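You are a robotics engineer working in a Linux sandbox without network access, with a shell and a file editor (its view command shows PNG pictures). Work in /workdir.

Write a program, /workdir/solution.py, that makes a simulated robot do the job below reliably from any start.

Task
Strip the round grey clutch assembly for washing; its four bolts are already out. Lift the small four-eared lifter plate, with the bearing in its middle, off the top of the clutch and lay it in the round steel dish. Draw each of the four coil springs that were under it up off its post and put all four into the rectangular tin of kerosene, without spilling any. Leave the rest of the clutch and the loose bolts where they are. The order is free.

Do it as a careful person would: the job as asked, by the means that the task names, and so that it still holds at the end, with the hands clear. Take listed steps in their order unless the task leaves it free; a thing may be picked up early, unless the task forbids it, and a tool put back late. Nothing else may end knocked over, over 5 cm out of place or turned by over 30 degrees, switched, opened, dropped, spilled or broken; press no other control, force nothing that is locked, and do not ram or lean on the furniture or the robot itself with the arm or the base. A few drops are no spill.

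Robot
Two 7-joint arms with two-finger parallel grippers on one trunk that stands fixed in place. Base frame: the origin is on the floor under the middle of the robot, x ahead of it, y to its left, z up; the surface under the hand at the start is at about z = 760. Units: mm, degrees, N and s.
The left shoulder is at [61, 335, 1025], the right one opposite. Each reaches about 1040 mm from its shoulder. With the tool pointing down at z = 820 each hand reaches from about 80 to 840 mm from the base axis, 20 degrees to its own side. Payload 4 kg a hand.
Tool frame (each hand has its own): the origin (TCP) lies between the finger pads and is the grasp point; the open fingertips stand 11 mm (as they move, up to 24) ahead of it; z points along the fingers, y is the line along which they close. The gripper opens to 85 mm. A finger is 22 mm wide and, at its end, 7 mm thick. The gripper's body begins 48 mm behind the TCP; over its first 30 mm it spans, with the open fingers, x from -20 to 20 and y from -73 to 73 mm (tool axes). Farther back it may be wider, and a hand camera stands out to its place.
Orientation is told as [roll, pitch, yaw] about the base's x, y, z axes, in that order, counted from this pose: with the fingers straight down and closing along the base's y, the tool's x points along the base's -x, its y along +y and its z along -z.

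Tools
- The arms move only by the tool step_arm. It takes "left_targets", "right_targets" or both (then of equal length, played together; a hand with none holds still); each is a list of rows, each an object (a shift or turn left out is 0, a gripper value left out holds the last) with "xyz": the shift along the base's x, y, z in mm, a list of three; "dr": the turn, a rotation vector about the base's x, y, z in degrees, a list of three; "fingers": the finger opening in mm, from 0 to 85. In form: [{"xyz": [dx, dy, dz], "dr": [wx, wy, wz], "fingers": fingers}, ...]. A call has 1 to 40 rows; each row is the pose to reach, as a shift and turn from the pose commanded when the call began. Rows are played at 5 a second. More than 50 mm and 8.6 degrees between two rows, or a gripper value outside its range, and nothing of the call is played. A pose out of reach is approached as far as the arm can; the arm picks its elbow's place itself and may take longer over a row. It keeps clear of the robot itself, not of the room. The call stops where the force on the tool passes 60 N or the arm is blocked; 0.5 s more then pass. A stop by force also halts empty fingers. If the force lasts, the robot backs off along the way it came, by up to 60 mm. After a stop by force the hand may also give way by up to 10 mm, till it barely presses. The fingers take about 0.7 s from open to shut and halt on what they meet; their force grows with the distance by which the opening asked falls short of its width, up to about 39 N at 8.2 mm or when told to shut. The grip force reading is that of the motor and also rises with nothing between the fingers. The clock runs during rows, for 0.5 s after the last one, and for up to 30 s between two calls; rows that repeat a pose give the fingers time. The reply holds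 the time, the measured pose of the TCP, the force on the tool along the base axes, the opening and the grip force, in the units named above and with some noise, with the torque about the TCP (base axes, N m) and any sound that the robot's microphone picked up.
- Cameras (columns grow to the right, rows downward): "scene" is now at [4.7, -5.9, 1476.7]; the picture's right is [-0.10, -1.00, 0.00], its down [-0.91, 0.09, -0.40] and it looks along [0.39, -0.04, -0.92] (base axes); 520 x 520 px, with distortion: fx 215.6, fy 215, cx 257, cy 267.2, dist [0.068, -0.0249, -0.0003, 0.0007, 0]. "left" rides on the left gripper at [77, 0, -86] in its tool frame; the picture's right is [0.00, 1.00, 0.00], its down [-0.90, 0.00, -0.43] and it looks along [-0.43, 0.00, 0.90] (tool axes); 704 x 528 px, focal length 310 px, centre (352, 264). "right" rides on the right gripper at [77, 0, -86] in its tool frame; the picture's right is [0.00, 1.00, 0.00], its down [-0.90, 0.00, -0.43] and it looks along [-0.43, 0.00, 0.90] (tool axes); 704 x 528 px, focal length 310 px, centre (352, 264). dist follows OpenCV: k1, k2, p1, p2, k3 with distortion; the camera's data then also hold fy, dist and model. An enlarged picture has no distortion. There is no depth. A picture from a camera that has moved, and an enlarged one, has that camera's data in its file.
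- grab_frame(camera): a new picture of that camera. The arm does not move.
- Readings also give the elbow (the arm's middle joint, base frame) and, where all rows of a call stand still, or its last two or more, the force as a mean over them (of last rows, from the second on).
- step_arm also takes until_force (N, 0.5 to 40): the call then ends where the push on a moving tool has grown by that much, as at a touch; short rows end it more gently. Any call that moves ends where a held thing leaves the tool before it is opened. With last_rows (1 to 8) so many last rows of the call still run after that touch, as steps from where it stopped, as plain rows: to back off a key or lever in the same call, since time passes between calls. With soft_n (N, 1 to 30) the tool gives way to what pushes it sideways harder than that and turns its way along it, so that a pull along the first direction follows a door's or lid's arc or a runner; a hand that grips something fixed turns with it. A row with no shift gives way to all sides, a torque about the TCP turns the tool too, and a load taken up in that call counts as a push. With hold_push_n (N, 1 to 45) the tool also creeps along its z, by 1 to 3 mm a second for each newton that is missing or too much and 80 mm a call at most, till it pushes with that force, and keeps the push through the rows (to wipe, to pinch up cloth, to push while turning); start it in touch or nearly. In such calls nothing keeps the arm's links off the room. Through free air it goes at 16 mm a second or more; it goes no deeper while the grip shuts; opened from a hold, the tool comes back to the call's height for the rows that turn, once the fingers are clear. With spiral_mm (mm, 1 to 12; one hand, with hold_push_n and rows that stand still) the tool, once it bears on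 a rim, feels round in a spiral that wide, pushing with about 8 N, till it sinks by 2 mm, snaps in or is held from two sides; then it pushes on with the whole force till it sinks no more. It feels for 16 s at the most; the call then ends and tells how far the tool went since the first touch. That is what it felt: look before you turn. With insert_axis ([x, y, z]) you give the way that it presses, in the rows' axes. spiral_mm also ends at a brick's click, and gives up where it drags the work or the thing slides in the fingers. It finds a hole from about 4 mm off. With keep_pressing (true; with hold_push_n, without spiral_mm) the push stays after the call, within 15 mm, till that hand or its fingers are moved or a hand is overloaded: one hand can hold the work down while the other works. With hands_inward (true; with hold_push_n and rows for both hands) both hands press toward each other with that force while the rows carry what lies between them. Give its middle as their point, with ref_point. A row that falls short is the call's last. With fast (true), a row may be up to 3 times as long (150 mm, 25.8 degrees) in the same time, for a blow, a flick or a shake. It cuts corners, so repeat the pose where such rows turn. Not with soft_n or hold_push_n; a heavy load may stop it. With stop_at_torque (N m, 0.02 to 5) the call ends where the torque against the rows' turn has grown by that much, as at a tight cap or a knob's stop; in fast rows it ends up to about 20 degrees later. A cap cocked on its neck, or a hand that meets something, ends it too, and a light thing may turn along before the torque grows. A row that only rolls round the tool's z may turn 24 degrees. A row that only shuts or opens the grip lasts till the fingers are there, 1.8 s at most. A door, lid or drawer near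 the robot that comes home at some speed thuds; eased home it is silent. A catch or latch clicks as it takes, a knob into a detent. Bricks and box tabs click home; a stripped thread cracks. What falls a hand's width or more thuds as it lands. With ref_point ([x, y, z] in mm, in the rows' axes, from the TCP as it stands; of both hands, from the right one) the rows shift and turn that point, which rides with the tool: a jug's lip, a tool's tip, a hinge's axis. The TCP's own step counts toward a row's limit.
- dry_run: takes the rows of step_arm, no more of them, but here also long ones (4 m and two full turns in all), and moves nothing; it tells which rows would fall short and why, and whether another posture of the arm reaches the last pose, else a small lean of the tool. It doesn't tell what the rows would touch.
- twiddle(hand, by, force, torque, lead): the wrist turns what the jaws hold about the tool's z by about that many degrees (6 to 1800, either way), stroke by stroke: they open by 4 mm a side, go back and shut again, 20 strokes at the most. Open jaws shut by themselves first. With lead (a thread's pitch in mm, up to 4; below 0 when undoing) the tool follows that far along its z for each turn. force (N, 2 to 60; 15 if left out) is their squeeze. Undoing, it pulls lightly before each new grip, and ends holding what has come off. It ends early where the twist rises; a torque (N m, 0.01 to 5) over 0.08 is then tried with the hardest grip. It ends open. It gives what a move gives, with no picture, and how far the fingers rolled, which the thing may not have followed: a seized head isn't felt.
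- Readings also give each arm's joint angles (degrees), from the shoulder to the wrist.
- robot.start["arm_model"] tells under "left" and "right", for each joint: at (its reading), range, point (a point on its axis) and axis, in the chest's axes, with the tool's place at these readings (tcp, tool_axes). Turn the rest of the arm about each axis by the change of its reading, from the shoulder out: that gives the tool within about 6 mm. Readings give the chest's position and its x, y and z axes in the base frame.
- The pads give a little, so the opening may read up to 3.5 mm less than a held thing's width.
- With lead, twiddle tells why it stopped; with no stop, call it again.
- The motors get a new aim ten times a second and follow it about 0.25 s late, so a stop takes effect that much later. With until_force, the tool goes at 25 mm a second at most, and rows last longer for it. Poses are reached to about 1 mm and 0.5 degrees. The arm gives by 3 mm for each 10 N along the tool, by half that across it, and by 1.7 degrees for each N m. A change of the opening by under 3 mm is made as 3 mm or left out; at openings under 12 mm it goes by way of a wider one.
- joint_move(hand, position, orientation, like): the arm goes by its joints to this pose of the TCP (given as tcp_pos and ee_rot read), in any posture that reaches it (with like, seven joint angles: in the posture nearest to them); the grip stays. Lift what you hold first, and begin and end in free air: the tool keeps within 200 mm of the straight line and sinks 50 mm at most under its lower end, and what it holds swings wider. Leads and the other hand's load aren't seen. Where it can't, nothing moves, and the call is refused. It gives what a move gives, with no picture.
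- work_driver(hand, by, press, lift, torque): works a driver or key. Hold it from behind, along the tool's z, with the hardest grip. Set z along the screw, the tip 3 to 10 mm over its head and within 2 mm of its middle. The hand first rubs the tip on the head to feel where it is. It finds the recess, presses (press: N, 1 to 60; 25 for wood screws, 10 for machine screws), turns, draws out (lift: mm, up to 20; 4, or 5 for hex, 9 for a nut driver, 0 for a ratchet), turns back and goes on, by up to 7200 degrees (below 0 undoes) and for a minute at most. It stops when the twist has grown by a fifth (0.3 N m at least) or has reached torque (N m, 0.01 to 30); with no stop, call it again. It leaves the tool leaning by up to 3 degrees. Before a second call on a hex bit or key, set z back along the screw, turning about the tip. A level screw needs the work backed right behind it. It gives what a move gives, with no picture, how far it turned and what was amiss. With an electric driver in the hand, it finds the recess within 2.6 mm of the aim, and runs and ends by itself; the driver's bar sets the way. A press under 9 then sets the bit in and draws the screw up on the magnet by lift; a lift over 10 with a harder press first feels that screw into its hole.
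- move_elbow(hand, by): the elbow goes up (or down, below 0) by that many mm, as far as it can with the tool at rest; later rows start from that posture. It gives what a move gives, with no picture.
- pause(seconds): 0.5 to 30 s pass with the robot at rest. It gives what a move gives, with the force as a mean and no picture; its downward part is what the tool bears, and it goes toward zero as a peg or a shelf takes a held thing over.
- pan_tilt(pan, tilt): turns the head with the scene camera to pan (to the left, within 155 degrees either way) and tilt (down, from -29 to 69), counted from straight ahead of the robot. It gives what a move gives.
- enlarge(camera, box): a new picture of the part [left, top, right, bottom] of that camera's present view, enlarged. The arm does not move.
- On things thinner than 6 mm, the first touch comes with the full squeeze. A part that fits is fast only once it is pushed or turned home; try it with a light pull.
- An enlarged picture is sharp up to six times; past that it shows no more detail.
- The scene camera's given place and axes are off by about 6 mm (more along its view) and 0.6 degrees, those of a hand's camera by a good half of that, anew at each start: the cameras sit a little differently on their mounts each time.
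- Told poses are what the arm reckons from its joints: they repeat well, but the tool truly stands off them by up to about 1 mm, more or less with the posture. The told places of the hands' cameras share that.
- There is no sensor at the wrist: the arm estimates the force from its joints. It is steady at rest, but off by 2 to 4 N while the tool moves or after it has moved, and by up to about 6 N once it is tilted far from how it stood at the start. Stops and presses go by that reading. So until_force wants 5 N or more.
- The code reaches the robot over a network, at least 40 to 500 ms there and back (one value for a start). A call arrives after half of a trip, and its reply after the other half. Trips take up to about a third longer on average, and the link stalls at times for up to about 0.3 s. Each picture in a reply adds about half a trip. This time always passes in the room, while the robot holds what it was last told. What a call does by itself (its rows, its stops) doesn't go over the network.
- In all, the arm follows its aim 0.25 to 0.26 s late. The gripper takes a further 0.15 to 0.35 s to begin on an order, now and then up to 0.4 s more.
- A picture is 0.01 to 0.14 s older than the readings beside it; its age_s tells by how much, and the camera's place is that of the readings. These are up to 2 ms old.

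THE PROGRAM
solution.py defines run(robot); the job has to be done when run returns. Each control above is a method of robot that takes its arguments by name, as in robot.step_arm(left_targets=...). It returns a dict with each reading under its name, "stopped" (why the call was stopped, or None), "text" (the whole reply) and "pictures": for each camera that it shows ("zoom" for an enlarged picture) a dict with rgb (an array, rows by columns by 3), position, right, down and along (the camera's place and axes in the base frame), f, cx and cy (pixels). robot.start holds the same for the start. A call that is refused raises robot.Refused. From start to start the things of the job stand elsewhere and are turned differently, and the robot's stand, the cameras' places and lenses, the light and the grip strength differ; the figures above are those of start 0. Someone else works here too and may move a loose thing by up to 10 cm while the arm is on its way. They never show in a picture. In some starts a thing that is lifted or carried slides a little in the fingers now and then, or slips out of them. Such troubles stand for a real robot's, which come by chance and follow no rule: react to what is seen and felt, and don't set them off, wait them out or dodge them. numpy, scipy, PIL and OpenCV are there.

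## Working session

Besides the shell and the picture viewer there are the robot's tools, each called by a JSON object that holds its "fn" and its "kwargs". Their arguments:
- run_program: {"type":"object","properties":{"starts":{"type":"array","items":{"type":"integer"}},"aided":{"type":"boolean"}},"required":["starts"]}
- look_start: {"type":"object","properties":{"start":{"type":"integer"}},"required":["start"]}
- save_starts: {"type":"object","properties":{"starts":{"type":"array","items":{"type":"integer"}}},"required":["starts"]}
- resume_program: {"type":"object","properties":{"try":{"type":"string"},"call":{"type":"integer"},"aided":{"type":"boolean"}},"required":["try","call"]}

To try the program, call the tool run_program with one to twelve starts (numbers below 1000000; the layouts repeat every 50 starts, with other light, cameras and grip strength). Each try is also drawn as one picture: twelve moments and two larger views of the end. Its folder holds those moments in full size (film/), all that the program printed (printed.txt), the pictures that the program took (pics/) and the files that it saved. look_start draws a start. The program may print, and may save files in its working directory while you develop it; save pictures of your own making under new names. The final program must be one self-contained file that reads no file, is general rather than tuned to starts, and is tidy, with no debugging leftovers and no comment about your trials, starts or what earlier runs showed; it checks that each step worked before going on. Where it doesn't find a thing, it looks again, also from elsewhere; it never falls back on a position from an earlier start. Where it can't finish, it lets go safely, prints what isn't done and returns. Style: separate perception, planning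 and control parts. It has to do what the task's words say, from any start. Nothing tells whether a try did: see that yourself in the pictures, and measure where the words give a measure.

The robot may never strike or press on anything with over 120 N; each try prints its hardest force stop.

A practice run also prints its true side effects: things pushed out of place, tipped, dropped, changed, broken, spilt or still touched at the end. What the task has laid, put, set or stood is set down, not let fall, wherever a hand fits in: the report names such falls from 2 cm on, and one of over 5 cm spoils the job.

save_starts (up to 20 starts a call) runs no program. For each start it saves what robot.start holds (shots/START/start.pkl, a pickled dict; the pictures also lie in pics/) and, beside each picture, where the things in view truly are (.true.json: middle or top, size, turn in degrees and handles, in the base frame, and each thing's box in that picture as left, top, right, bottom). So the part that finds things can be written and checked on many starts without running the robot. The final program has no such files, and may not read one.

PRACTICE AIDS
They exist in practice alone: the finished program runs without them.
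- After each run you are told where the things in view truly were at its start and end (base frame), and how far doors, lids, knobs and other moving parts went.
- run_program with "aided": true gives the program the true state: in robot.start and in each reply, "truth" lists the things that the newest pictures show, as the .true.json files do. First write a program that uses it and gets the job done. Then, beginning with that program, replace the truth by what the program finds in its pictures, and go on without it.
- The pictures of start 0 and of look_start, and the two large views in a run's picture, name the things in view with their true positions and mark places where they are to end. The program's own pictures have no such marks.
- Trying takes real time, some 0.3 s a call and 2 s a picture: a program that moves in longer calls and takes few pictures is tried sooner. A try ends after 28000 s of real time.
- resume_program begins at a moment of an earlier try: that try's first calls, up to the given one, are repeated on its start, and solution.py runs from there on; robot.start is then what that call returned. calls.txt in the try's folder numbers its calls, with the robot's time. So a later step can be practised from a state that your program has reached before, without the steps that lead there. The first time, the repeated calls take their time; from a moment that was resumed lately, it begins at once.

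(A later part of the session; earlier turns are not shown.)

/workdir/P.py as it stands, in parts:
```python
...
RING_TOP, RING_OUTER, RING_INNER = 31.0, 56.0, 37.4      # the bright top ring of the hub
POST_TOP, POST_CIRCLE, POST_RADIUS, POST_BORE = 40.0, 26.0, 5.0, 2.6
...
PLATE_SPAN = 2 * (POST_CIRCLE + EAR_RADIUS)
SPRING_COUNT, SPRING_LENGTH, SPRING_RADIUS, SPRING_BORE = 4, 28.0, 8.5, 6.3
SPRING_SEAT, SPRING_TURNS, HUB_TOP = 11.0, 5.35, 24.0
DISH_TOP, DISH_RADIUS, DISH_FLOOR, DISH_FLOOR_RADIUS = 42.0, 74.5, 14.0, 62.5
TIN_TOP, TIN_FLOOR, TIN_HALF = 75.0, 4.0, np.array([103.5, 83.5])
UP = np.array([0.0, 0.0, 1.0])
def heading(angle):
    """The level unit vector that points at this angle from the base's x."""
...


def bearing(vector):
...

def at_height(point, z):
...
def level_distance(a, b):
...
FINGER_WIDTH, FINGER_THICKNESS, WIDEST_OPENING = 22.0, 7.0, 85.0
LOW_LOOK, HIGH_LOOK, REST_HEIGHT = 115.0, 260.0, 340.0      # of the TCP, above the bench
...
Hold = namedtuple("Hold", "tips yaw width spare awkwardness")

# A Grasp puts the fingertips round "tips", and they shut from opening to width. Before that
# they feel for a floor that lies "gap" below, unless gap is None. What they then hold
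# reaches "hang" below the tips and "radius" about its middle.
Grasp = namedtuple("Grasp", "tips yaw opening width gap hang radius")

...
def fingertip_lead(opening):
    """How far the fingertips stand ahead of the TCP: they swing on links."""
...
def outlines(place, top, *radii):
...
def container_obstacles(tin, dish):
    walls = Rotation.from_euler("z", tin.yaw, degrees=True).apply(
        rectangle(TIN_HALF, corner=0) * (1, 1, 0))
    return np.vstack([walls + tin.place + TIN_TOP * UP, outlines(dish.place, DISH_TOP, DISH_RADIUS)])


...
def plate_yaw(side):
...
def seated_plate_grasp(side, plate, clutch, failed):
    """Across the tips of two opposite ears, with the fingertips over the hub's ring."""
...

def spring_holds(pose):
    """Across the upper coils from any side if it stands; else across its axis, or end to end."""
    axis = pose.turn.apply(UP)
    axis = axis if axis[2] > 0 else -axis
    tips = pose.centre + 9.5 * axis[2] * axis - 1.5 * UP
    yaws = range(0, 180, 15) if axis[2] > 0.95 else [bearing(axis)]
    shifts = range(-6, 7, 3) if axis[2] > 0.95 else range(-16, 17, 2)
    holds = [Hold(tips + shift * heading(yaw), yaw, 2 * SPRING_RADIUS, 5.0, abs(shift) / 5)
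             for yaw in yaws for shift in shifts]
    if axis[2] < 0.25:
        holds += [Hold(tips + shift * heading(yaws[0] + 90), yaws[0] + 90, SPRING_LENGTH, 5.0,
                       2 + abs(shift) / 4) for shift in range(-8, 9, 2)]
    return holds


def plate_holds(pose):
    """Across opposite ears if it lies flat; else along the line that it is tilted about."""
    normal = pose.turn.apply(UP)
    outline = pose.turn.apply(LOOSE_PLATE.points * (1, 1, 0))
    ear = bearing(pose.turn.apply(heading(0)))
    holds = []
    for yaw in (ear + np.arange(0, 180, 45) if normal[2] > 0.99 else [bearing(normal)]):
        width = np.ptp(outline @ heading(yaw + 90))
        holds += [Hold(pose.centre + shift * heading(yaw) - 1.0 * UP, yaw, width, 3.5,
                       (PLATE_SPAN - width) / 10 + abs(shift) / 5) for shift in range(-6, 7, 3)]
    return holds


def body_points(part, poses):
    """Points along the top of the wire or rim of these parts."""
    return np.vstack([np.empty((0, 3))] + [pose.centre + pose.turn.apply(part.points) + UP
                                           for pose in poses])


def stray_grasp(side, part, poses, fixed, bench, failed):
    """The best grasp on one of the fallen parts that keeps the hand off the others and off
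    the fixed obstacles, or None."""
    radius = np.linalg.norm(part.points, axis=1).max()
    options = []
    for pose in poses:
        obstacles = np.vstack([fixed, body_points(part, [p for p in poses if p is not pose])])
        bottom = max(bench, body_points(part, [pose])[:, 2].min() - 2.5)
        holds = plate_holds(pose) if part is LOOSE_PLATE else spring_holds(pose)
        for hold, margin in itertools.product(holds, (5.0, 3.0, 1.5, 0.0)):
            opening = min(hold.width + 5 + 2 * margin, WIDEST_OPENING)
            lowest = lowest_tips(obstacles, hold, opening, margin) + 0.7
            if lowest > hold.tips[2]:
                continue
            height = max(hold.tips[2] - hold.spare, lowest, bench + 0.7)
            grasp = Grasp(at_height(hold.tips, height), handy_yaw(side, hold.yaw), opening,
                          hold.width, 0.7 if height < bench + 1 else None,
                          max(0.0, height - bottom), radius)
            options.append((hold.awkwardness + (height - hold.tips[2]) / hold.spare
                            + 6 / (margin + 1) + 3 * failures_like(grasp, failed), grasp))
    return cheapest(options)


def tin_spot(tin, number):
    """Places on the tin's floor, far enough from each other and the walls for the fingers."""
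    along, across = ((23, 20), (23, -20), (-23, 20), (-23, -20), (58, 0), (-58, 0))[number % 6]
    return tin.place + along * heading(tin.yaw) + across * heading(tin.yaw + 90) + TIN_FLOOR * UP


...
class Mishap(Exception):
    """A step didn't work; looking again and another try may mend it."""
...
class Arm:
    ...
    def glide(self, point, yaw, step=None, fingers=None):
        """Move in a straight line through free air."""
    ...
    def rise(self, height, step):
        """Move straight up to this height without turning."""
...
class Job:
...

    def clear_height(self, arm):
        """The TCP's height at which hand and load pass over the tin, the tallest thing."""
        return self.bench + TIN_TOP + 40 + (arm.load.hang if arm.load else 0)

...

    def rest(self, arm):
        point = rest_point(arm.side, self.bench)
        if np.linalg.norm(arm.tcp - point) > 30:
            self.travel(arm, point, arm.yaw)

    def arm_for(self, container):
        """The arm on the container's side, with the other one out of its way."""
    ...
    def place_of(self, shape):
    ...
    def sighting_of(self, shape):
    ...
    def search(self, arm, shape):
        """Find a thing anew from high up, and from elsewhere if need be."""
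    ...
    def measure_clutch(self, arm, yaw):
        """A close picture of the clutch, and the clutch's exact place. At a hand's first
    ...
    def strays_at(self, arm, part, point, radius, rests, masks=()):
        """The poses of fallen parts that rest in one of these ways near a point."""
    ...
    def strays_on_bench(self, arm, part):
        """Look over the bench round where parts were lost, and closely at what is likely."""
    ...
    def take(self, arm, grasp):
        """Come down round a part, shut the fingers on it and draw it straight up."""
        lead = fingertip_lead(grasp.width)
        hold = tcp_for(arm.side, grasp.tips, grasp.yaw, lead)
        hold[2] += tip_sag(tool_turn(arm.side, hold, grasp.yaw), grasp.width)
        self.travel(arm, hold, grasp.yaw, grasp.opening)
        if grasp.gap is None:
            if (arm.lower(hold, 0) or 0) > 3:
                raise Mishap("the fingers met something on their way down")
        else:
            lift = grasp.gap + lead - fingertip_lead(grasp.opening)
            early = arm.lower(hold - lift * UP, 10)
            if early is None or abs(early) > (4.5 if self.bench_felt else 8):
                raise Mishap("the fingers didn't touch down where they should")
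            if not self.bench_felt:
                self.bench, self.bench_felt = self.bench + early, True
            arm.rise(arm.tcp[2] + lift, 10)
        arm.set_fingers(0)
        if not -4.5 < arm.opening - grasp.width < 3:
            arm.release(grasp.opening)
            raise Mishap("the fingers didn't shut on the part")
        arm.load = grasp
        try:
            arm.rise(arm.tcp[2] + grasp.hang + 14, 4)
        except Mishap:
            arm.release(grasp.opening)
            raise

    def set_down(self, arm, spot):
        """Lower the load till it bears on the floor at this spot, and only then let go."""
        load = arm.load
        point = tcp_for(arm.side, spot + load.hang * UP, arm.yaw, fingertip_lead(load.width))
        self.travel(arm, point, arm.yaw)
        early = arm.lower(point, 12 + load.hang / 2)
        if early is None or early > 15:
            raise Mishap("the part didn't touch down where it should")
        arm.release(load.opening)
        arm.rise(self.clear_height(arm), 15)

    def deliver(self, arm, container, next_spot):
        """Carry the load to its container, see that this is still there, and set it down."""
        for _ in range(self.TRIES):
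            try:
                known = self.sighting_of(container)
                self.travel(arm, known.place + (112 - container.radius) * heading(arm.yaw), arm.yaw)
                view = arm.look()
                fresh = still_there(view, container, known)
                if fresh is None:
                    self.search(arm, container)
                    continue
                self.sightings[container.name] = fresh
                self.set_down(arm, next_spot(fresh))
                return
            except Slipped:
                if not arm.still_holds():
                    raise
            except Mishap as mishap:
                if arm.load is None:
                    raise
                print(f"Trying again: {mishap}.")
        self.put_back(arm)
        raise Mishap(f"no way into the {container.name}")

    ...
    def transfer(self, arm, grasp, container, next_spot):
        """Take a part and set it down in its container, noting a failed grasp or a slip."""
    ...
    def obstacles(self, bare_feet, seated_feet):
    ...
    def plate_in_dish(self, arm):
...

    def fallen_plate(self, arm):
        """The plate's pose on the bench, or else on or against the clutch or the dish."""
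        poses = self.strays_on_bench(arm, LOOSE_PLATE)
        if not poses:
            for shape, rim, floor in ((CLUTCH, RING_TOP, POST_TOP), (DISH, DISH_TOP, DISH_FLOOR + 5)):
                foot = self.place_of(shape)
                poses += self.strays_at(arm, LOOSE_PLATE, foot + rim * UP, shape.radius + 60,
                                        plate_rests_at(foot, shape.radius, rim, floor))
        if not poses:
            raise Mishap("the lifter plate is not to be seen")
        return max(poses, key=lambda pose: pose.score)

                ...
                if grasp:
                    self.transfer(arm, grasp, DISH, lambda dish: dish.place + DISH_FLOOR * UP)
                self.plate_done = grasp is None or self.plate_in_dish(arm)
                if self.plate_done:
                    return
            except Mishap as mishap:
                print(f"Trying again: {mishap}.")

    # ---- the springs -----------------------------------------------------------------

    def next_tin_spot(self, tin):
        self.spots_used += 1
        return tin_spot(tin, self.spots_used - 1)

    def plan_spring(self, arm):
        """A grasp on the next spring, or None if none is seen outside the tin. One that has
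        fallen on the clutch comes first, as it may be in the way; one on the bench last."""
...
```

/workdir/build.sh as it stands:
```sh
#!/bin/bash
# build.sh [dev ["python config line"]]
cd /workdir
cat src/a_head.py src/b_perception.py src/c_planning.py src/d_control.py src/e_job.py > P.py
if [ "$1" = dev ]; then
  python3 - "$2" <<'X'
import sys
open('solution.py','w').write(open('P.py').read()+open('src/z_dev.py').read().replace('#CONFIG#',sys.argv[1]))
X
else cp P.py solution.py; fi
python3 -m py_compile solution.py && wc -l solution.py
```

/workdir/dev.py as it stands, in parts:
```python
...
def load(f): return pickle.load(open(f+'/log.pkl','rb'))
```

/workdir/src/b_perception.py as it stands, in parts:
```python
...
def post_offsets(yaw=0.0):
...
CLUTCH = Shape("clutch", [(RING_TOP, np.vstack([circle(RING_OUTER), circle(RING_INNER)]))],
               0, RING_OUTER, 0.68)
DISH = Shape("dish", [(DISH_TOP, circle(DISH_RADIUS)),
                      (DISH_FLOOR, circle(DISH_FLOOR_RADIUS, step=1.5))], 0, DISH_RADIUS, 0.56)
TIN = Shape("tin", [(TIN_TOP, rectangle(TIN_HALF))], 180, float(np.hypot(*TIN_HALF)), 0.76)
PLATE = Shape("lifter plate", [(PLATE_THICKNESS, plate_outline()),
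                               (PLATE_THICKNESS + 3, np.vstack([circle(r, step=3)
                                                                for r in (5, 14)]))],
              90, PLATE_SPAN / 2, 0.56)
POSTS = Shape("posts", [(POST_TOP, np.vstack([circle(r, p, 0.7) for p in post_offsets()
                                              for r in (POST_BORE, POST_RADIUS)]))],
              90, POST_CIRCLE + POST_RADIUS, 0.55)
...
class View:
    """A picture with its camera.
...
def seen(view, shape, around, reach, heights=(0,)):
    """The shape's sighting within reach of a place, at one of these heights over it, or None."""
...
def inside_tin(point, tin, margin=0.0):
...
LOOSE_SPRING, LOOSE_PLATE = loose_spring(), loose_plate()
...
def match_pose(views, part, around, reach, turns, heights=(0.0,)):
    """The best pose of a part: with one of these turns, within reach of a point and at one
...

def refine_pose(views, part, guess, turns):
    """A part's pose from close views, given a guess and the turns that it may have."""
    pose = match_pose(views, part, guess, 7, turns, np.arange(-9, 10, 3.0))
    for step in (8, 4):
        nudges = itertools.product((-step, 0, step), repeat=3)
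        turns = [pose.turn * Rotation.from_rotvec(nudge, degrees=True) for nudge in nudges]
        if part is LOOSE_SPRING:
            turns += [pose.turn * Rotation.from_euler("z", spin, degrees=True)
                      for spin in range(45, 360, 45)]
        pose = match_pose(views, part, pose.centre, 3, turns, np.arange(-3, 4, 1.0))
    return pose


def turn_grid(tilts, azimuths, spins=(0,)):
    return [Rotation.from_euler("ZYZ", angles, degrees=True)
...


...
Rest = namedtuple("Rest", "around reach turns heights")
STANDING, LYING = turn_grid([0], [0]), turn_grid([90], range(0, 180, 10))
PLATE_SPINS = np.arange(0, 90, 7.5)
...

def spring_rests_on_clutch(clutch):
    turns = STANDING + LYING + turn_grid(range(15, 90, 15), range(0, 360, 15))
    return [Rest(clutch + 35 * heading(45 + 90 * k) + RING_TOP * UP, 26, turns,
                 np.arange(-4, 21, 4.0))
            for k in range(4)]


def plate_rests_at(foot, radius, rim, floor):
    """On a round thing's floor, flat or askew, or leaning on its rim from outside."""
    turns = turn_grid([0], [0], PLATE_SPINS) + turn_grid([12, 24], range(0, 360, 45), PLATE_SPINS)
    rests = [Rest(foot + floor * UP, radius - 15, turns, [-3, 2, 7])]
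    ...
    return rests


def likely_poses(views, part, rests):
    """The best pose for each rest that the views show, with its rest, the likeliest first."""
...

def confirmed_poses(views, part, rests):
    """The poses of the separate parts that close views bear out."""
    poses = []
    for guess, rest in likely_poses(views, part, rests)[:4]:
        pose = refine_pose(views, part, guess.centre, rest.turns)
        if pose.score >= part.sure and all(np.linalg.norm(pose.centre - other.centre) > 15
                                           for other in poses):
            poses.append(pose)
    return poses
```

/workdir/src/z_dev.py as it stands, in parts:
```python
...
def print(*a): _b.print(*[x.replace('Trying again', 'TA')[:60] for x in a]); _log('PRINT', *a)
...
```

View /workdir/m.png

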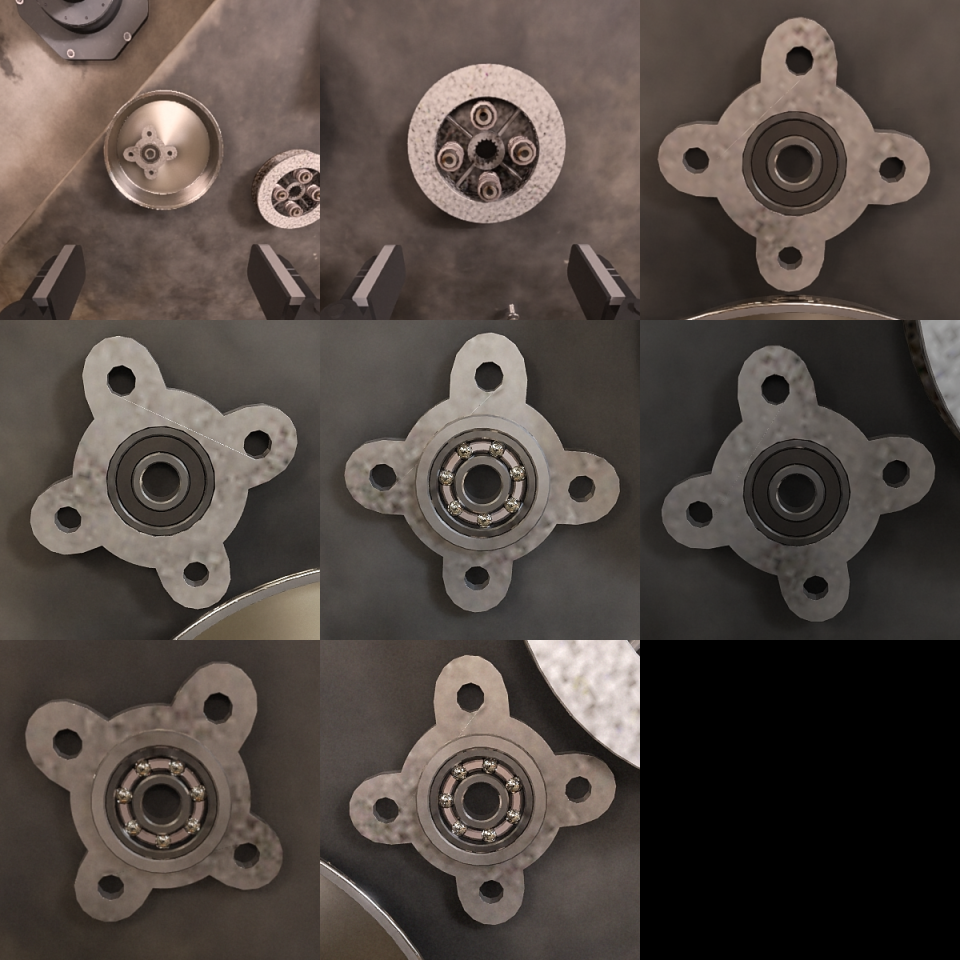

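```bash
cd /workdir && python3 - <<'X'
p='src/b_perception.py';s=open(p).read()
i=s.index('def refine_pose');j=s.index('def turn_grid')
s=s[:i]+'''def refine_pose(views, part, pose):
    """Improve a pose by ever smaller turns and shifts."""
    for step in (9, 5, 3):
        nudges = itertools.product((-step, 0, step), repeat=3)
        turns = [pose.turn * Rotation.from_rotvec(nudge, degrees=True) for nudge in nudges]
        if part is LOOSE_SPRING:
            turns += [pose.turn * Rotation.from_euler("z", spin, degrees=True)
                      for spin in range(45, 360, 45)]
        pose = match_pose(views, part, pose.centre, 3, turns, np.arange(-2, 3, 1.0))
    return pose


'''+s[j:]
s=s.replace("STANDING, LYING = turn_grid([0], [0]), turn_grid([90], range(0, 180, 10))","STANDING, LYING = turn_grid([0], [0], range(0, 360, 90)), turn_grid([90], range(0, 180, 10))")
i=s.index('def spring_rests_on_clutch');j=s.index('def plate_rests_at')
s=s[:i]+'''def spring_rests_on_clutch(clutch):
    """Standing on one of the clutch's levels, or lying or leaning anywhere on it."""
    levels = np.array([SPRING_SEAT, HUB_TOP, RING_TOP, POST_TOP])
    ways = ((STANDING, levels + SPRING_LENGTH / 2), (LYING, np.arange(28, 49, 4.0)),
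            (turn_grid(range(15, 90, 15), range(0, 360, 15)), np.arange(28, 39, 3.5)))
    return [Rest(clutch + 37 * heading(45 + 90 * k) + RING_TOP * UP, 27, turns, heights - RING_TOP)
            for turns, heights in ways for k in range(4)]


'''+s[j:]
i=s.index('def confirmed_poses')
s=s[:i]+'''def confirmed_poses(views, part, rests):
    """The poses of the separate parts that close views bear out, the surest first."""
    refined = [refine_pose(views, part, guess) for guess, _ in likely_poses(views, part, rests)[:8]]
    poses = []
    for pose in sorted(refined, key=lambda pose: -pose.score):
        if pose.score >= part.sure and all(np.linalg.norm(pose.centre - other.centre) > 15
                                           for other in poses):
            poses.append(pose)
    return poses
'''
open(p,'w').write(s)

p='src/c_planning.py';s=open(p).read()
s=s.replace('''# A Grasp puts the fingertips round "tips", and they shut from opening to width. Before that
# they feel for a floor that lies "gap" below, unless gap is None. What they then hold
# reaches "hang" below the tips and "radius" about its middle.
Grasp = namedtuple("Grasp", "tips yaw opening width gap hang radius")''','''# A Grasp puts the fingertips round "tips", and they shut from opening to width, give or take
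# the leeway. Before that they feel for a floor that lies "gap" below, unless gap is None.
# What they then hold reaches "hang" below the tips and "radius" about its middle.
Grasp = namedtuple("Grasp", "tips yaw opening width gap hang radius leeway", defaults=[4.5])''')
i=s.index('def spring_holds');j=s.index('def body_points')
s=s[:i]+'''def spring_holds(pose):
    """Across the upper coils from any side if it stands; else across its axis, or end to end."""
    axis = pose.turn.apply(UP)
    axis = axis if axis[2] > 0 else -axis
    upper = pose.centre + 9.5 * axis[2] * axis
    if axis[2] > 0.93:
        return [Hold(upper + shift * heading(yaw) - 1.5 * UP, yaw, 2 * SPRING_RADIUS, 8.0,
                     abs(shift) / 5) for yaw in range(0, 180, 15) for shift in range(-6, 7, 3)]
    yaw = bearing(axis)
    holds = [Hold(upper + shift * heading(yaw) + (2 - 5 * axis[2]) * UP, yaw, 2 * SPRING_RADIUS,
                  8.5, (shift / 9) ** 2) for shift in range(-16, 17, 2)]
    if axis[2] < 0.3:
        holds += [Hold(pose.centre + shift * heading(yaw + 90) + (4.5 - 10 * axis[2]) * UP,
                       yaw + 90, SPRING_LENGTH + 17 * axis[2], 11.0, 1 + (shift / 6) ** 2)
                  for shift in range(-8, 9, 2)]
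    return holds


def plate_holds(pose):
    """Across opposite ears or notches if it lies flat; else along the line it is tilted about."""
    normal = pose.turn.apply(UP)
    outline = pose.turn.apply(LOOSE_PLATE.points * (1, 1, 0))
    ear = bearing(pose.turn.apply(heading(0)))
    yaws = ear + np.arange(0, 180, 45) if normal[2] > 0.96 else [bearing(normal)]
    holds = []
    for yaw, shift in itertools.product(yaws, range(-6, 7, 3)):
        pinched = outline[np.abs(outline @ heading(yaw) - shift) < FINGER_WIDTH / 2 + 2]
        width = np.ptp(pinched @ heading(yaw + 90))
        holds.append(Hold(pose.centre + shift * heading(yaw), yaw, width, 9.0,
                          (PLATE_SPAN - width) / 15 + abs(shift) / 5))
    return holds


'''+s[j:]
s=s.replace("def stray_grasp(side, part, poses, fixed, bench, failed):","def stray_grasp(side, part, poses, fixed, floor, failed):")
s=s.replace('''    """The best grasp on one of the fallen parts that keeps the hand off the others and off
    the fixed obstacles, or None."""''','''    """The best grasp on one of the fallen parts that keeps the hand off the others, off the
    fixed obstacles and above the floor's height, or None."""''')
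s=s.replace("bottom = max(bench,","bottom = max(floor,").replace("lowest, bench + 0.7)","lowest, floor + 0.7)").replace("height < bench + 1 else","height < floor + 1 else")
s=s.replace("max(0.0, height - bottom), radius)","max(0.0, height - bottom), radius, 0.8 * radius)")
s=s.replace("hold.awkwardness + (height - hold.tips[2]) / hold.spare\n","hold.awkwardness + 3 * (height - hold.tips[2]) / hold.spare\n")
s=s.replace('''    return np.vstack([walls + tin.place + TIN_TOP * UP, outlines(dish.place, DISH_TOP, DISH_RADIUS)])''','''    slope = np.linspace((DISH_FLOOR + 3, DISH_FLOOR_RADIUS + 1), (DISH_TOP, DISH_RADIUS), 4)
    return np.vstack([walls + tin.place + TIN_TOP * UP]
                     + [outlines(dish.place, top, radius) for top, radius in slope])''')
s=s.replace('''def tin_spot(tin, number):''','''def tallest_on_way(start, goal, tin):
    """The height of the tallest thing that a load passes over from start to goal."""
    near_tin = any(inside_tin(point, tin, 55) for point in np.linspace(start, goal, 30))
    return TIN_TOP if near_tin else DISH_TOP


def tin_spot(tin, number):''')
open(p,'w').write(s)

p='src/e_job.py';s=open(p).read()
i=s.index('    def clear_height');j=s.index('    def rest(')
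s=s[:i]+'''    def clear_height(self, arm, goal):
        """The TCP's height for the way to a goal. A load is carried no higher than need be."""
        if arm.load is None:
            return self.bench + LOW_LOOK
        tallest = tallest_on_way(arm.tcp, goal, self.sighting_of(TIN))
        return self.bench + tallest + 14 + arm.load.hang + fingertip_lead(arm.opening)

    def travel(self, arm, point, yaw, fingers=None):
        """Go up, if need be, and then over to a point at or above the clear height."""
        clear = self.clear_height(arm, point)
        if arm.tcp[2] < clear - 2:
            arm.rise(clear, 20)
        arm.glide(at_height(point, max(point[2], clear)), yaw, fingers=fingers)

'''+s[j:]
s=s.replace("arm.rise(self.clear_height(arm), 15)","arm.rise(self.bench + LOW_LOOK, 15)")
s=s.replace("known.place + (112 - container.radius) * heading(arm.yaw), arm.yaw)","known.place, arm.yaw)")
s=s.replace('''                self.bench, self.bench_felt = self.bench + early, True
''','''                self.bench, self.bench_felt = self.bench + early, True
                arm.calibrated = False
''')
s=s.replace("if not -4.5 < arm.opening - grasp.width < 3:","if arm.opening < 2 * POST_RADIUS + 2 or abs(arm.opening - grasp.width) > grasp.leeway:")
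s=s.replace("        arm.load = grasp\n","        arm.load = grasp._replace(width=arm.opening)\n")
i=s.index('    def fallen_plate');j=s.index('    # ---- the springs')
s=s[:i]+'''    def plate_at(self, arm, shape):
        """Poses of the plate on or against the clutch or the dish."""
        foot = self.place_of(shape)
        rim, floor = (DISH_TOP, DISH_FLOOR + 5) if shape is DISH else (RING_TOP, POST_TOP)
        return self.strays_at(arm, LOOSE_PLATE, foot + rim * UP, shape.radius + 60,
                              plate_rests_at(foot, shape.radius, rim, floor))

    def plan_plate(self, arm):
        """A grasp on the plate, on the clutch or wherever it has fallen."""
        view, clutch = self.measure_clutch(arm, plate_yaw(arm.side))
        plate = seen(view, PLATE, clutch + POST_TOP * UP, 8)
        if plate:
            return seated_plate_grasp(arm.side, plate, clutch, self.failed_grasps)
        posts = seen(view, POSTS, clutch, 3)
        feet = [clutch + offset for offset in post_offsets(posts.yaw)] if posts else []
        self.plate_done = self.plate_in_dish(arm)
        poses = (not self.plate_done and self.strays_on_bench(arm, LOOSE_PLATE)
                 or self.plate_at(arm, DISH) + self.plate_at(arm, CLUTCH))
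        if not poses:
            raise Mishap("the lifter plate is not to be seen")
        pose = max(poses, key=lambda pose: pose.score)
        self.plate_done = level_distance(pose.centre, self.place_of(DISH)) < DISH_RADIUS - 25
        floor = self.bench + (DISH_FLOOR if self.plate_done else 0)
        grasp = stray_grasp(arm.side, LOOSE_PLATE, [pose], self.obstacles([], feet), floor,
                            self.failed_grasps)
        if grasp is None:
            raise Mishap("there is no room for the fingers round the lifter plate")
        return grasp

    def stow_plate(self):
        """Lay the plate in the dish; one that has fallen in is taken up and laid down anew."""
        arm = self.arm_for(DISH)
        for _ in range(self.TRIES):
            try:
                self.search(arm, DISH)
                self.transfer(arm, self.plan_plate(arm), DISH,
                              lambda dish: dish.place + DISH_FLOOR * UP)
                self.plate_done = self.plate_in_dish(arm)
                if self.plate_done:
                    return
            except Mishap as mishap:
                print(f"Trying again: {mishap}.")

'''+s[j:]
open(p,'w').write(s)
X
./build.sh; python3 data2.py 011 012; cat > t15.py <<'X'
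import pickle,time,sys,itertools
import P
from P import *
from multiprocessing import Pool
D=[d for d in pickle.load(open('sites.pkl','rb')) if d['part']=='spring' and d['radius']==76]
keep=[];last=None
for d in D:
    key=(d['id'].split(':')[0],len(d['masks']))
    if key!=last: keep.append(d)
    last=key
D=keep
def one(d):
    cv2.setNumThreads(1);t0=time.time()
    part=P.LOOSE_SPRING=P.LOOSE_SPRING._replace(sure=0)
    vs=[View(p,d['mount'],85,d['masks']) for p in d['pics']];c=d['clutch']
    T=[t for t in d['truth'] if 'spring' in t['name'] and level_distance(t['centre'],c)<58 and not(abs(t['centre'][2]-785)<2 and t['tilt']<4)]
    R=confirmed_poses(vs,part,spring_rests_on_clutch(c));s=''
    for t in T:
        r=[r for r in R if np.linalg.norm(r.centre-t['centre'])<12]
        s+=' t%d:'%t['tilt']+('%.2f%s/%d'%(r[0].score,(r[0].centre-t['centre']).round().astype(int),math.degrees(math.acos(min(1,abs(r[0].turn.apply(UP)[2]))))) if r else 'MISS'+d['id'])
    return s,max([r.score for r in R if all(np.linalg.norm(r.centre-t['centre'])>12 for t in T)],default=0),time.time()-t0
R=Pool(2).map(one,D)
print(''.join(r[0] for r in R));print('FALSE',np.sort([r[1] for r in R]).round(2)[-8:],'t',max(r[2] for r in R))
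X
time python3 t15.py
```

```text
1245 solution.py
42
 t0:0.81[-2  4  0]/12 t0:0.82[-2  3  0]/13 t0:0.79[-2  2  1]/8 t0:0.81[-2  3  1]/11 t0:0.80[1 2 4]/17 t0:0.77[-1 -1  1]/5 t0:0.80[0 3 2]/13 t0:0.78[1 3 3]/17 t0:0.81[-1  2  1]/12 t0:0.83[-3  2  0]/13 t0:0.83[-3  3  0]/15 t0:0.82[-2  2  1]/13 t0:0.80[-1  4  1]/17 t0:0.81[-3  5 -1]/19 t0:0.81[-3  4  1]/20 t0:0.81[-3  5  0]/19 t90:0.86[2 3 1]/85 t90:0.82[ 1 -1  3]/84 t83:0.93[1 3 0]/90 t83:0.94[0 1 1]/88 t83:0.93[0 1 1]/89 t0:0.79[-2  3  0]/13 t78:0.95[0 2 0]/80 t78:0.93[0 1 0]/80 t78:0.95[0 1 0]/81
FALSE [0.58 0.58 0.58 0.59 0.59 0.6  0.6  0.62] t 7.612930774688721
real	1m39.391s
user	3m0.150s
sys	0m0.504s
```

```bash
cd /workdir && python3 - <<'X'
p='src/b_perception.py';s=open(p).read()
i=s.index('def refine_pose');j=s.index('def turn_grid')
s=s[:i]+'''def refine_pose(views, part, pose):
    """Improve a pose by ever smaller turns and shifts. What stands upright stays so."""
    upright = pose.turn.apply(UP)[2] > 0.999
    for step in (8, 4, 2):
        tilts = (0,) if upright else (-step, 0, step)
        nudges = list(itertools.product(tilts, tilts, (-step, 0, step)))
        if part is LOOSE_SPRING:
            nudges += [(0, 0, spin) for spin in range(45, 360, 45)]
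        turns = [pose.turn * Rotation.from_rotvec(nudge, degrees=True) for nudge in nudges]
        pose = match_pose(views, part, pose.centre, 3, turns, np.arange(-2, 3, 1.0))
    return pose


'''+s[j:]
s=s.replace("turn_grid(range(15, 90, 15), range(0, 360, 15))","turn_grid(range(33, 90, 15), range(0, 360, 15))")
open(p,'w').write(s)
X
./build.sh dev "CONFIG.update(plate=1, plate_at=(30,450), spring=1, p=1, spring_at=(600,601))"; python3 t15.py
```

```text
1348 solution.py
 t0:0.79[-5  7  0]/33 t0:0.76[-4  6 -2]/26 t0:0.79[-5  6  0]/30 t0:0.78[-5  6 -1]/29 t0:0.76[ 1 -1  1]/0 t0:0.76[ 0 -1  3]/0 t0:0.78[0 0 1]/0 t0:0.77[ 0 -1  2]/0 t0:0.79[-5  5 -1]/31 t0:0.75[-2  0  0]/0 t0:0.74[-2  0  0]/0 t0:0.78[-6  4  0]/31 t0:0.76[0 0 1]/0 t0:0.75[-1  0  1]/0 t0:0.76[0 0 0]/0 t0:0.76[-1  0 -1]/0 t90:0.86[3 3 1]/84 t90:0.83[ 0 -1  2]/81 t83:0.94[0 2 2]/88 t83:0.94[1 2 1]/89 t83:0.94[0 1 1]/89 t0:0.80[-6  5 -1]/31 t78:0.95[0 2 0]/81 t78:0.93[0 1 0]/82 t78:0.95[0 1 0]/82
FALSE [0.59 0.59 0.59 0.6  0.6  0.6  0.6  0.61] t 6.897942781448364
```

{"fn": "run_program", "kwargs": {"starts": [151,152,153,154], "aided": true}}

```text
start 151: the program ran to its end; ended at 2392 s after 1516 calls; force stops 0; side effects: none; picture: runs/013_start151/film.png
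truly, at the start (base frame, mm): clutch lifter plate middle [650.0, -51.0, 804.0], turned -90.0 degrees; parts dish top [747.0, -420.0, 774.0], turned -141.0 degrees; worn clutch spring middle [668.0, -69.0, 785.0], turned -90.0 degrees; kerosene wash tin middle [618.0, 293.0, 797.0], turned 150.0 degrees; worn clutch spring middle [668.0, -32.0, 785.0], turned -90.0 degrees; worn clutch spring middle [632.0, -32.0, 785.0], turned -90.0 degrees; worn clutch spring middle [632.0, -69.0, 785.0], turned -90.0 degrees; lifter bearing ring middle [650.0, -50.0, 804.0], turned to 0.0 degrees (shut 0.0, open 360.0); ribbed clutch hub middle [650.0, -50.0, 778.0], turned -90.0 degrees
truly, at the end (base frame, mm): clutch lifter plate middle [748.0, -420.0, 778.0], turned -90.0 degrees; parts dish top [747.0, -420.0, 774.0], turned -141.0 degrees; kerosene wash tin middle [618.0, 293.0, 797.0], turned 150.0 degrees; lifter bearing ring middle [748.0, -419.0, 778.0], turned to 0.0 degrees (shut 0.0, open 360.0); steel parts dish middle [747.0, -420.0, 781.0], turned -141.0 degrees; ribbed clutch hub middle [650.0, -50.0, 778.0], turned -90.0 degrees; clutch pressure plate middle [650.0, -50.0, 780.0], turned -90.0 degrees; clutch bolt middle [790.0, -169.0, 771.0], turned -90.0 degrees; clutch bolt middle [828.0, -214.0, 765.0], turned -5.0 degrees
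truly, parts that move: lifter bearing ring turns from 0 (shut) to 360 (open) degrees: 0 at the start, 0 to 0 on the way, 0 at the end; left carton flap turns from 0 (shut) to 200 (open) degrees: 183.1 at the start, 183.1 to 183.1 on the way, 183.1 at the end; main bearing ring turns from 0 (shut) to 360 (open) degrees: 0 at the start, 0 to 0 on the way, 0 at the end; connecting rod turns from 0 (shut) to 360 (open) degrees: 0 at the start, 0 to 0 on the way, 0 at the end; lower bearing ring turns from 0 (shut) to 360 (open) degrees: 0 at the start, 0 to 0 on the way, 0 at the end
TA: injected at 399.
  at 91,-358,17 t0 0.77 148,-322,30 t76 0.68 141,-442,22 t52 0.65 117,-452,25 t50 0.65 165,-347,25 t76 0.63 174,-403,21 t56 0.63 | true 91,-361,17 t0
  at 30,-50,26 t60 0.65 | true 
TA: injected at 600.
  at  | true 
  at  | true 
  at  | true 
TA: the part didn't touch down where it should.
  at  | true 
  at  | true 
  at  | true 
  at  | true 
  at  | true 
  at  | true 
  at  | true 
  at  | true 
  at  | true 
TA: the left hand didn't get where it was sent.
  at  | true 
  at  | true 
  at  | true 
  at  | true 
  at  | true 
  at  | true 
  at  | true 
  at  | true 
  at  | true 
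  at  | true 
  at  | true 
TA: the left hand didn't get where it was sent.
  at  | true 
  at  | true 
  at  | true 
  at  | true 
  at  | true 
  at  | true 
  at  | true 
  at  | true 
  at  | true 
TA: the left hand didn't get where it was sent.
  at  | true 
  at  | true 
  at  | true 
  at  | true 
  at  | true 
  at  | true 
  at  | true 
  at  | true 
  at  | true 
  at  | true 
TA: the left hand didn't get where it was sent.
  at  | true 
  at  | true 
  at  | true 
  at  | true 
  at  | true 
  at  | true 
  at  | true 
  at  | true 
TA: the left hand didn't get where it was sent.
  at  | true 
  at  | true 
  at  | true 
  at  | true 
  at  | true 
  at  | true 
  at  | true 
  at  | true 
  at  | true 
  at  | true 
  at  | true 
TA: the left hand didn't get where it was sent.
  at  | true 
  at  | true 
  at  | true 
  at  | true 
  at  | true 
  at  | true 
  at  | true 
  at  | true 
  at  | true 
  at  | true 
TA: the left hand didn't get where it was sent.
  at  | true 
  at  | true 
  at  | true 
  at  | true 
  at  | true 
  at  | true 
  at  | true 
  at  | true 
  at  | true 
TA: the left hand didn't get where it was sent.
  at  | true 
  at  | true 
  at  | true 
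  at  | true 
  at  | true 
  at  | true 
  at  | true 
  at  | true 
  at  | true 
  at  | true 
TA: the left hand didn't get where it was sent.
  at  | true 
  at  | true 
  at  | true 
  at  | true 
  at  | true 
  at  | true 
  at  | true 
  at  | true 
  at  | true 
  at  | true 
TA: the left hand didn't get where it was sent.
Not done: 3 of 4 springs are in the tin.
clock 2391.8 calls 1516

start 152: the program ran to its end; ended at 412 s after 306 calls; force stops 0; side effects: none; picture: runs/013_start152/film.png
truly, at the start (base frame, mm): clutch lifter plate middle [650.0, -1.0, 804.0], turned -90.0 degrees; parts dish top [667.0, -313.0, 774.0], turned 146.0 degrees; worn clutch spring middle [668.0, -19.0, 785.0], turned -90.0 degrees; kerosene wash tin middle [589.0, 334.0, 797.0], turned -22.0 degrees; worn clutch spring middle [668.0, 18.0, 785.0], turned -90.0 degrees; worn clutch spring middle [632.0, 18.0, 785.0], turned -90.0 degrees; worn clutch spring middle [632.0, -19.0, 785.0], turned -90.0 degrees; lifter bearing ring middle [650.0, 0.0, 804.0], turned to 0.0 degrees (shut 0.0, open 360.0); ribbed clutch hub middle [650.0, 0.0, 778.0], turned -90.0 degrees; steel parts dish middle [667.0, -313.0, 781.0], turned 146.0 degrees
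truly, at the end (base frame, mm): clutch lifter plate middle [666.0, -315.0, 778.0], turned -92.0 degrees; parts dish top [667.0, -313.0, 774.0], turned 146.0 degrees; kerosene wash tin middle [589.0, 334.0, 797.0], turned -22.0 degrees; lifter bearing ring middle [666.0, -314.0, 778.0], turned to 0.0 degrees (shut 0.0, open 360.0); steel parts dish middle [667.0, -313.0, 781.0], turned 146.0 degrees; ribbed clutch hub middle [650.0, 0.0, 778.0], turned -90.0 degrees
truly, parts that move: lifter bearing ring turns from 0 (shut) to 360 (open) degrees: 0 at the start, 0 to 0 on the way, 0 at the end; main bearing ring turns from 0 (shut) to 360 (open) degrees: 0 at the start, 0 to 0 on the way, 0 at the end; connecting rod turns from 0 (shut) to 360 (open) degrees: 0 at the start, 0 to 0 on the way, 0 at the end; lower bearing ring turns from 0 (shut) to 360 (open) degrees: 0 at the start, 0 to 0 on the way, 0 at the end
TA: injected at 151.
  at 25,-131,4 t0 0.87 | true 25,-132,3 t0
TA: injected at 600.
  at  | true 
  at  | true 
  at  | true 
  at  | true 
  at  | true 
  at  | true 
  at  | true 
  at  | true 
  at  | true 
  at  | true 
  at  | true 
  at  | true 
  at  | true 
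TA: the left hand didn't get where it was sent.
Stopping: row 1 steps farther than a row can; nothing moved.
The left hand isn't clear: the left hand didn't get where it
Not done: 3 of 4 springs are in the tin.
clock 412.3 calls 306

start 153: the program ran to its end; ended at 1533 s after 1370 calls; force stops 0; side effects: lifter tipped; picture: runs/013_start153/film.png
truly, at the start (base frame, mm): clutch lifter plate middle [650.0, 49.0, 804.0], turned -90.0 degrees; parts dish top [593.0, -316.0, 774.0], turned 113.0 degrees; worn clutch spring middle [668.0, 32.0, 785.0], turned -90.0 degrees; kerosene wash tin middle [615.0, 320.0, 797.0], turned 74.0 degrees; worn clutch spring middle [668.0, 68.0, 785.0], turned -90.0 degrees; worn clutch spring middle [632.0, 68.0, 785.0], turned -90.0 degrees; worn clutch spring middle [632.0, 32.0, 785.0], turned -90.0 degrees; lifter bearing ring middle [650.0, 50.0, 804.0], turned to 0.0 degrees (shut 0.0, open 360.0); steel parts dish middle [593.0, -316.0, 781.0], turned 113.0 degrees; ribbed clutch hub middle [650.0, 50.0, 778.0], turned -90.0 degrees; clutch pressure plate middle [650.0, 50.0, 780.0], turned -90.0 degrees
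truly, at the end (base frame, mm): clutch lifter plate middle [590.0, -321.0, 778.0], turned 157.0 degrees; parts dish top [592.0, -320.0, 774.0], turned 116.0 degrees; kerosene wash tin middle [615.0, 320.0, 797.0], turned 74.0 degrees; lifter bearing ring middle [591.0, -322.0, 778.0], turned to 0.4 degrees (shut 0.0, open 360.0); steel parts dish middle [592.0, -320.0, 781.0], turned 116.0 degrees; ribbed clutch hub middle [650.0, 50.0, 778.0], turned -90.0 degrees; clutch pressure plate middle [650.0, 50.0, 780.0], turned -90.0 degrees
truly, parts that move: lifter bearing ring turns from 0 (shut) to 360 (open) degrees: 0 at the start, 0 to 0.4 on the way, 0.4 at the end; main bearing ring turns from 0 (shut) to 360 (open) degrees: 0 at the start, 0 to 0 on the way, 0 at the end; lower bearing ring turns from 0 (shut) to 360 (open) degrees: 0 at the start, 0 to 0 on the way, 0 at the end; connecting rod turns from 0 (shut) to 360 (open) degrees: 0 at the start, 0 to 0 on the way, 0 at the end
TA: injected at 312.
  at -89,-266,6 t0 0.88 | true -88,-266,3 t180
TA: injected at 600.
  at  | true 
  at  | true 
  at  | true 
  at  | true 
  at  | true 
  at  | true 
  at  | true 
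  at  | true 
  at  | true 
  at  | true 
  at  | true 
TA: the left hand didn't get where it was sent.
  at  | true 
  at  | true 
  at  | true 
  at  | true 
  at  | true 
  at  | true 
  at  | true 
  at  | true 
  at  | true 
TA: the left hand didn't get where it was sent.
  at  | true 
  at  | true 
  at  | true 
  at  | true 
  at  | true 
  at  | true 
  at  | true 
  at  | true 
TA: the left hand didn't get where it was sent.
  at  | true 
  at  | true 
  at  | true 
  at  | true 
  at  | true 
  at  | true 
  at  | true 
  at  | true 
  at  | true 
  at  | true 
TA: the left hand didn't get where it was sent.
  at  | true 
  at  | true 
  at  | true 
  at  | true 
  at  | true 
  at  | true 
  at  | true 
  at  | true 
  at  | true 
  at  | true 
  at  | true 
  at  | true 
TA: the left hand didn't get where it was sent.
  at  | true 
  at  | true 
  at  | true 
  at  | true 
  at  | true 
  at  | true 
  at  | true 
TA: the left hand didn't get where it was sent.
  at  | true 
  at  | true 
  at  | true 
  at  | true 
  at  | true 
  at  | true 
  at  | true 
  at  | true 
  at  | true 
TA: the left hand didn't get where it was sent.
  at  | true 
  at  | true 
  at  | true 
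  at  | true 
  at  | true 
  at  | true 
  at  | true 
TA: the left hand didn't get where it was sent.
  at  | true 
  at  | true 
  at  | true 
  at  | true 
  at  | true 
  at  | true 
  at  | true 
  at  | true 
  at  | true 
TA: the left hand didn't get where it was sent.
  at  | true 
  at  | true 
  at  | true 
  at  | true 
  at  | true 
  at  | true 
  at  | true 
TA: the left hand didn't get where it was sent.
Not done: 3 of 4 springs are in the tin.
clock 1532.9 calls 1370

start 154: the program ran to its end; ended at 681 s after 381 calls; force stops 0; side effects: lifter tipped; picture: runs/013_start154/film.png
truly, at the start (base frame, mm): clutch lifter plate middle [550.0, 49.0, 804.0], turned -90.0 degrees; parts dish top [653.0, -257.0, 774.0], turned -130.0 degrees; worn clutch spring middle [568.0, 31.0, 785.0], turned -90.0 degrees; kerosene wash tin middle [596.0, 307.0, 797.0], turned 176.0 degrees; worn clutch spring middle [568.0, 68.0, 785.0], turned -90.0 degrees; worn clutch spring middle [532.0, 68.0, 785.0], turned -90.0 degrees; worn clutch spring middle [532.0, 32.0, 785.0], turned -90.0 degrees; lifter bearing ring middle [550.0, 50.0, 804.0], turned to 0.0 degrees (shut 0.0, open 360.0); ribbed clutch hub middle [550.0, 50.0, 778.0], turned -90.0 degrees; clutch pressure plate middle [550.0, 50.0, 780.0], turned -90.0 degrees; steel parts dish middle [653.0, -257.0, 781.0], turned -130.0 degrees; clutch bolt middle [690.0, -69.0, 771.0], turned -90.0 degrees
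truly, at the end (base frame, mm): clutch lifter plate middle [685.0, -123.0, 764.0], turned 60.0 degrees; parts dish top [654.0, -257.0, 774.0], turned -131.0 degrees; kerosene wash tin middle [596.0, 307.0, 797.0], turned 176.0 degrees; steel parts dish middle [654.0, -257.0, 781.0], turned -131.0 degrees; ribbed clutch hub middle [550.0, 50.0, 778.0], turned -90.0 degrees; clutch pressure plate middle [550.0, 50.0, 780.0], turned -90.0 degrees
truly, parts that move: lifter bearing ring turns from 0 (shut) to 360 (open) degrees: 0 at the start, -4.5 to 0 on the way, -4.5 at the end; main bearing ring turns from 0 (shut) to 360 (open) degrees: 0 at the start, 0 to 0 on the way, 0 at the end; connecting rod turns from 0 (shut) to 360 (open) degrees: 0 at the start, 0 to 0 on the way, 0 at the end; lower bearing ring turns from 0 (shut) to 360 (open) degrees: 0 at the start, 0 to 0 on the way, 0 at the end
TA: injected at 241.
  at 50,-263,25 t82 0.71 97,-238,29 t86 0.69 38,-277,33 t78 0.66 168,-276,31 t77 0.64 155,-260,39 t81 0.63 | true 
  at 31,-46,27 t60 0.63 | true 
TA: there is no room for the fingers round the lifter plate.
  at 52,-262,30 t82 0.72 94,-238,31 t84 0.69 169,-277,32 t78 0.69 41,-277,34 t82 0.64 | true 
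  at 31,-48,26 t61 0.63 | true 
TA: there is no room for the fingers round the lifter plate.
  at 52,-261,29 t82 0.73 171,-282,35 t79 0.68 102,-238,30 t85 0.64 43,-274,35 t83 0.63 154,-258,37 t81 0.63 | true 
  at  | true 
TA: there is no room for the fingers round the lifter plate.
  at 51,-262,26 t84 0.70 169,-278,35 t78 0.68 82,-242,31 t86 0.66 42,-276,36 t82 0.63 | true 
  at 31,-49,24 t63 0.63 | true 
TA: there is no room for the fingers round the lifter plate.
TA: injected at 600.
  at  | true 
  at  | true 
  at  | true 
  at  | true 
  at  | true 
  at  | true 
  at  | true 
  at  | true 
Stopping: row 11 steps farther than a row can; nothing moved
Not done: the lifter plate isn't in the dish.
Not done: 3 of 4 springs are in the tin.
clock 681.0 calls 381
```

```bash
cd /workdir && for s in 151 152 153 154; do grep -B2 -m1 "didn't get where\|REFUSED" runs/013_start$s/log.txt | cut -c1-330; done; python3 - <<'X'
from dev import *
import collections
R=collections.defaultdict(list)
for f in sorted(glob.glob('runs/009_*')+glob.glob('runs/01[02]_*')):
    L=load(f);S={}
    for l in L:
        for t in l[3].get('truth',[]): S.setdefault((t['name'],t['name']=='clutch bolt' and tuple(t['centre'])),t)
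    c=np.array(S['ribbed clutch hub',False]['centre'])*[1,1,0]
    for (k,_),t in S.items():
        if 'centre' in t and t.get('size') and not any(w in k for w in('clutch','dish','tin')): R[k].append(np.r_[t['centre']-c,t['size']])
for k,v in R.items():
    v=np.array(v);print(k,len(v),v[:,:2].min(0),v[:,:2].max(0),v[0,2:])
import pickle
print([ (j['at'],j['range']) for j in pickle.load(open(glob.glob('shots/*/start.pkl')[0],'rb'))['arm_model']['left']['joints']] if glob.glob('shots/*/start.pkl') else 0)
X
```

```text
296 enlarge {'camera': 'left', 'box': [332, 20, 684, 284]} 146
297 travel/glide l 560.1 [694.8, -289.8, 1021.0] [-9.4, 41.9, 121.1] F [0.2, 5.8, 0.7] w 85.2 j [48, 60, 18, 29, -20, 50, 18] []
PRINT Trying again: the left hand didn't get where it was sent.
303 enlarge {'camera': 'left', 'box': [332, 20, 684, 284]} 153
304 travel/glide l 407.7 [603.9, -262.3, 1019.5] [6.5, 32.1, 141.3] F [6.5, 24.9, -10.1] w 85.2 j [54, 51, 24, 43, -27, 57, 5] []
PRINT Trying again: the left hand didn't get where it was sent.
270 enlarge {'camera': 'left', 'box': [332, 20, 684, 284]} 131
271 travel/glide l 382.0 [586.1, -212.4, 1021.9] [0.2, 21.1, 133.9] F [1.8, 1.7, -0.1] w 85.1 j [53, 53, 29, 34, -26, 76, 9] []
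PRINT Trying again: the left hand didn't get where it was sent.
378 enlarge {'camera': 'left', 'box': [20, 20, 372, 284]} 207
379 enlarge {'camera': 'left', 'box': [332, 20, 684, 284]} 208
380 step_arm REFUSED row 11 steps farther than a row can; nothing moved
crankshaft 20 [382.  76.] [382.  76.] [883. 107. 107. 214.]
cylinder head 14 [367. 243.] [367. 243.] [806. 121. 159.  85.]
flywheel rotor 18 [382.  76.] [382.  76.] [786. 109. 109.  45.]
slide sandal 5 [ 448. -310.] [ 448. -310.] [798. 270. 116.  75.]
low wooden stool 4 [ -19. -880.] [ -19. -880.] [797. 270. 190.  74.]Traceback (most recent call last):
  File "<stdin>", line 14, in <module>
KeyError: 'joints'
```

```bash
cd /workdir && python3 - <<'X'
import pickle,glob,numpy as np
F=glob.glob('shots/*/start.pkl');print(len(F))
S=[pickle.load(open(f,'rb')) for f in F]
for h in('left','right'):
    a=np.array([s[h+'_tcp_pos'] for s in S]);print(h,a.min(0),a.max(0))
m=S[0]['arm_model']['left'];print(type(m),list(m)[:5] if isinstance(m,dict) else '');
for k,v in m.items():
    if isinstance(v,list) and isinstance(v[0],dict): print([j['range'] for j in v])
X
```

```text
20
left [ 362.2   93.9 1049.6] [ 518.7  352.7 1143.3]
right [ 358.4 -290.4 1058.7] [ 476.1 -105.1 1146.9]
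<class 'dict'> ['at', 'range', 'point', 'axis', 'slides']
```

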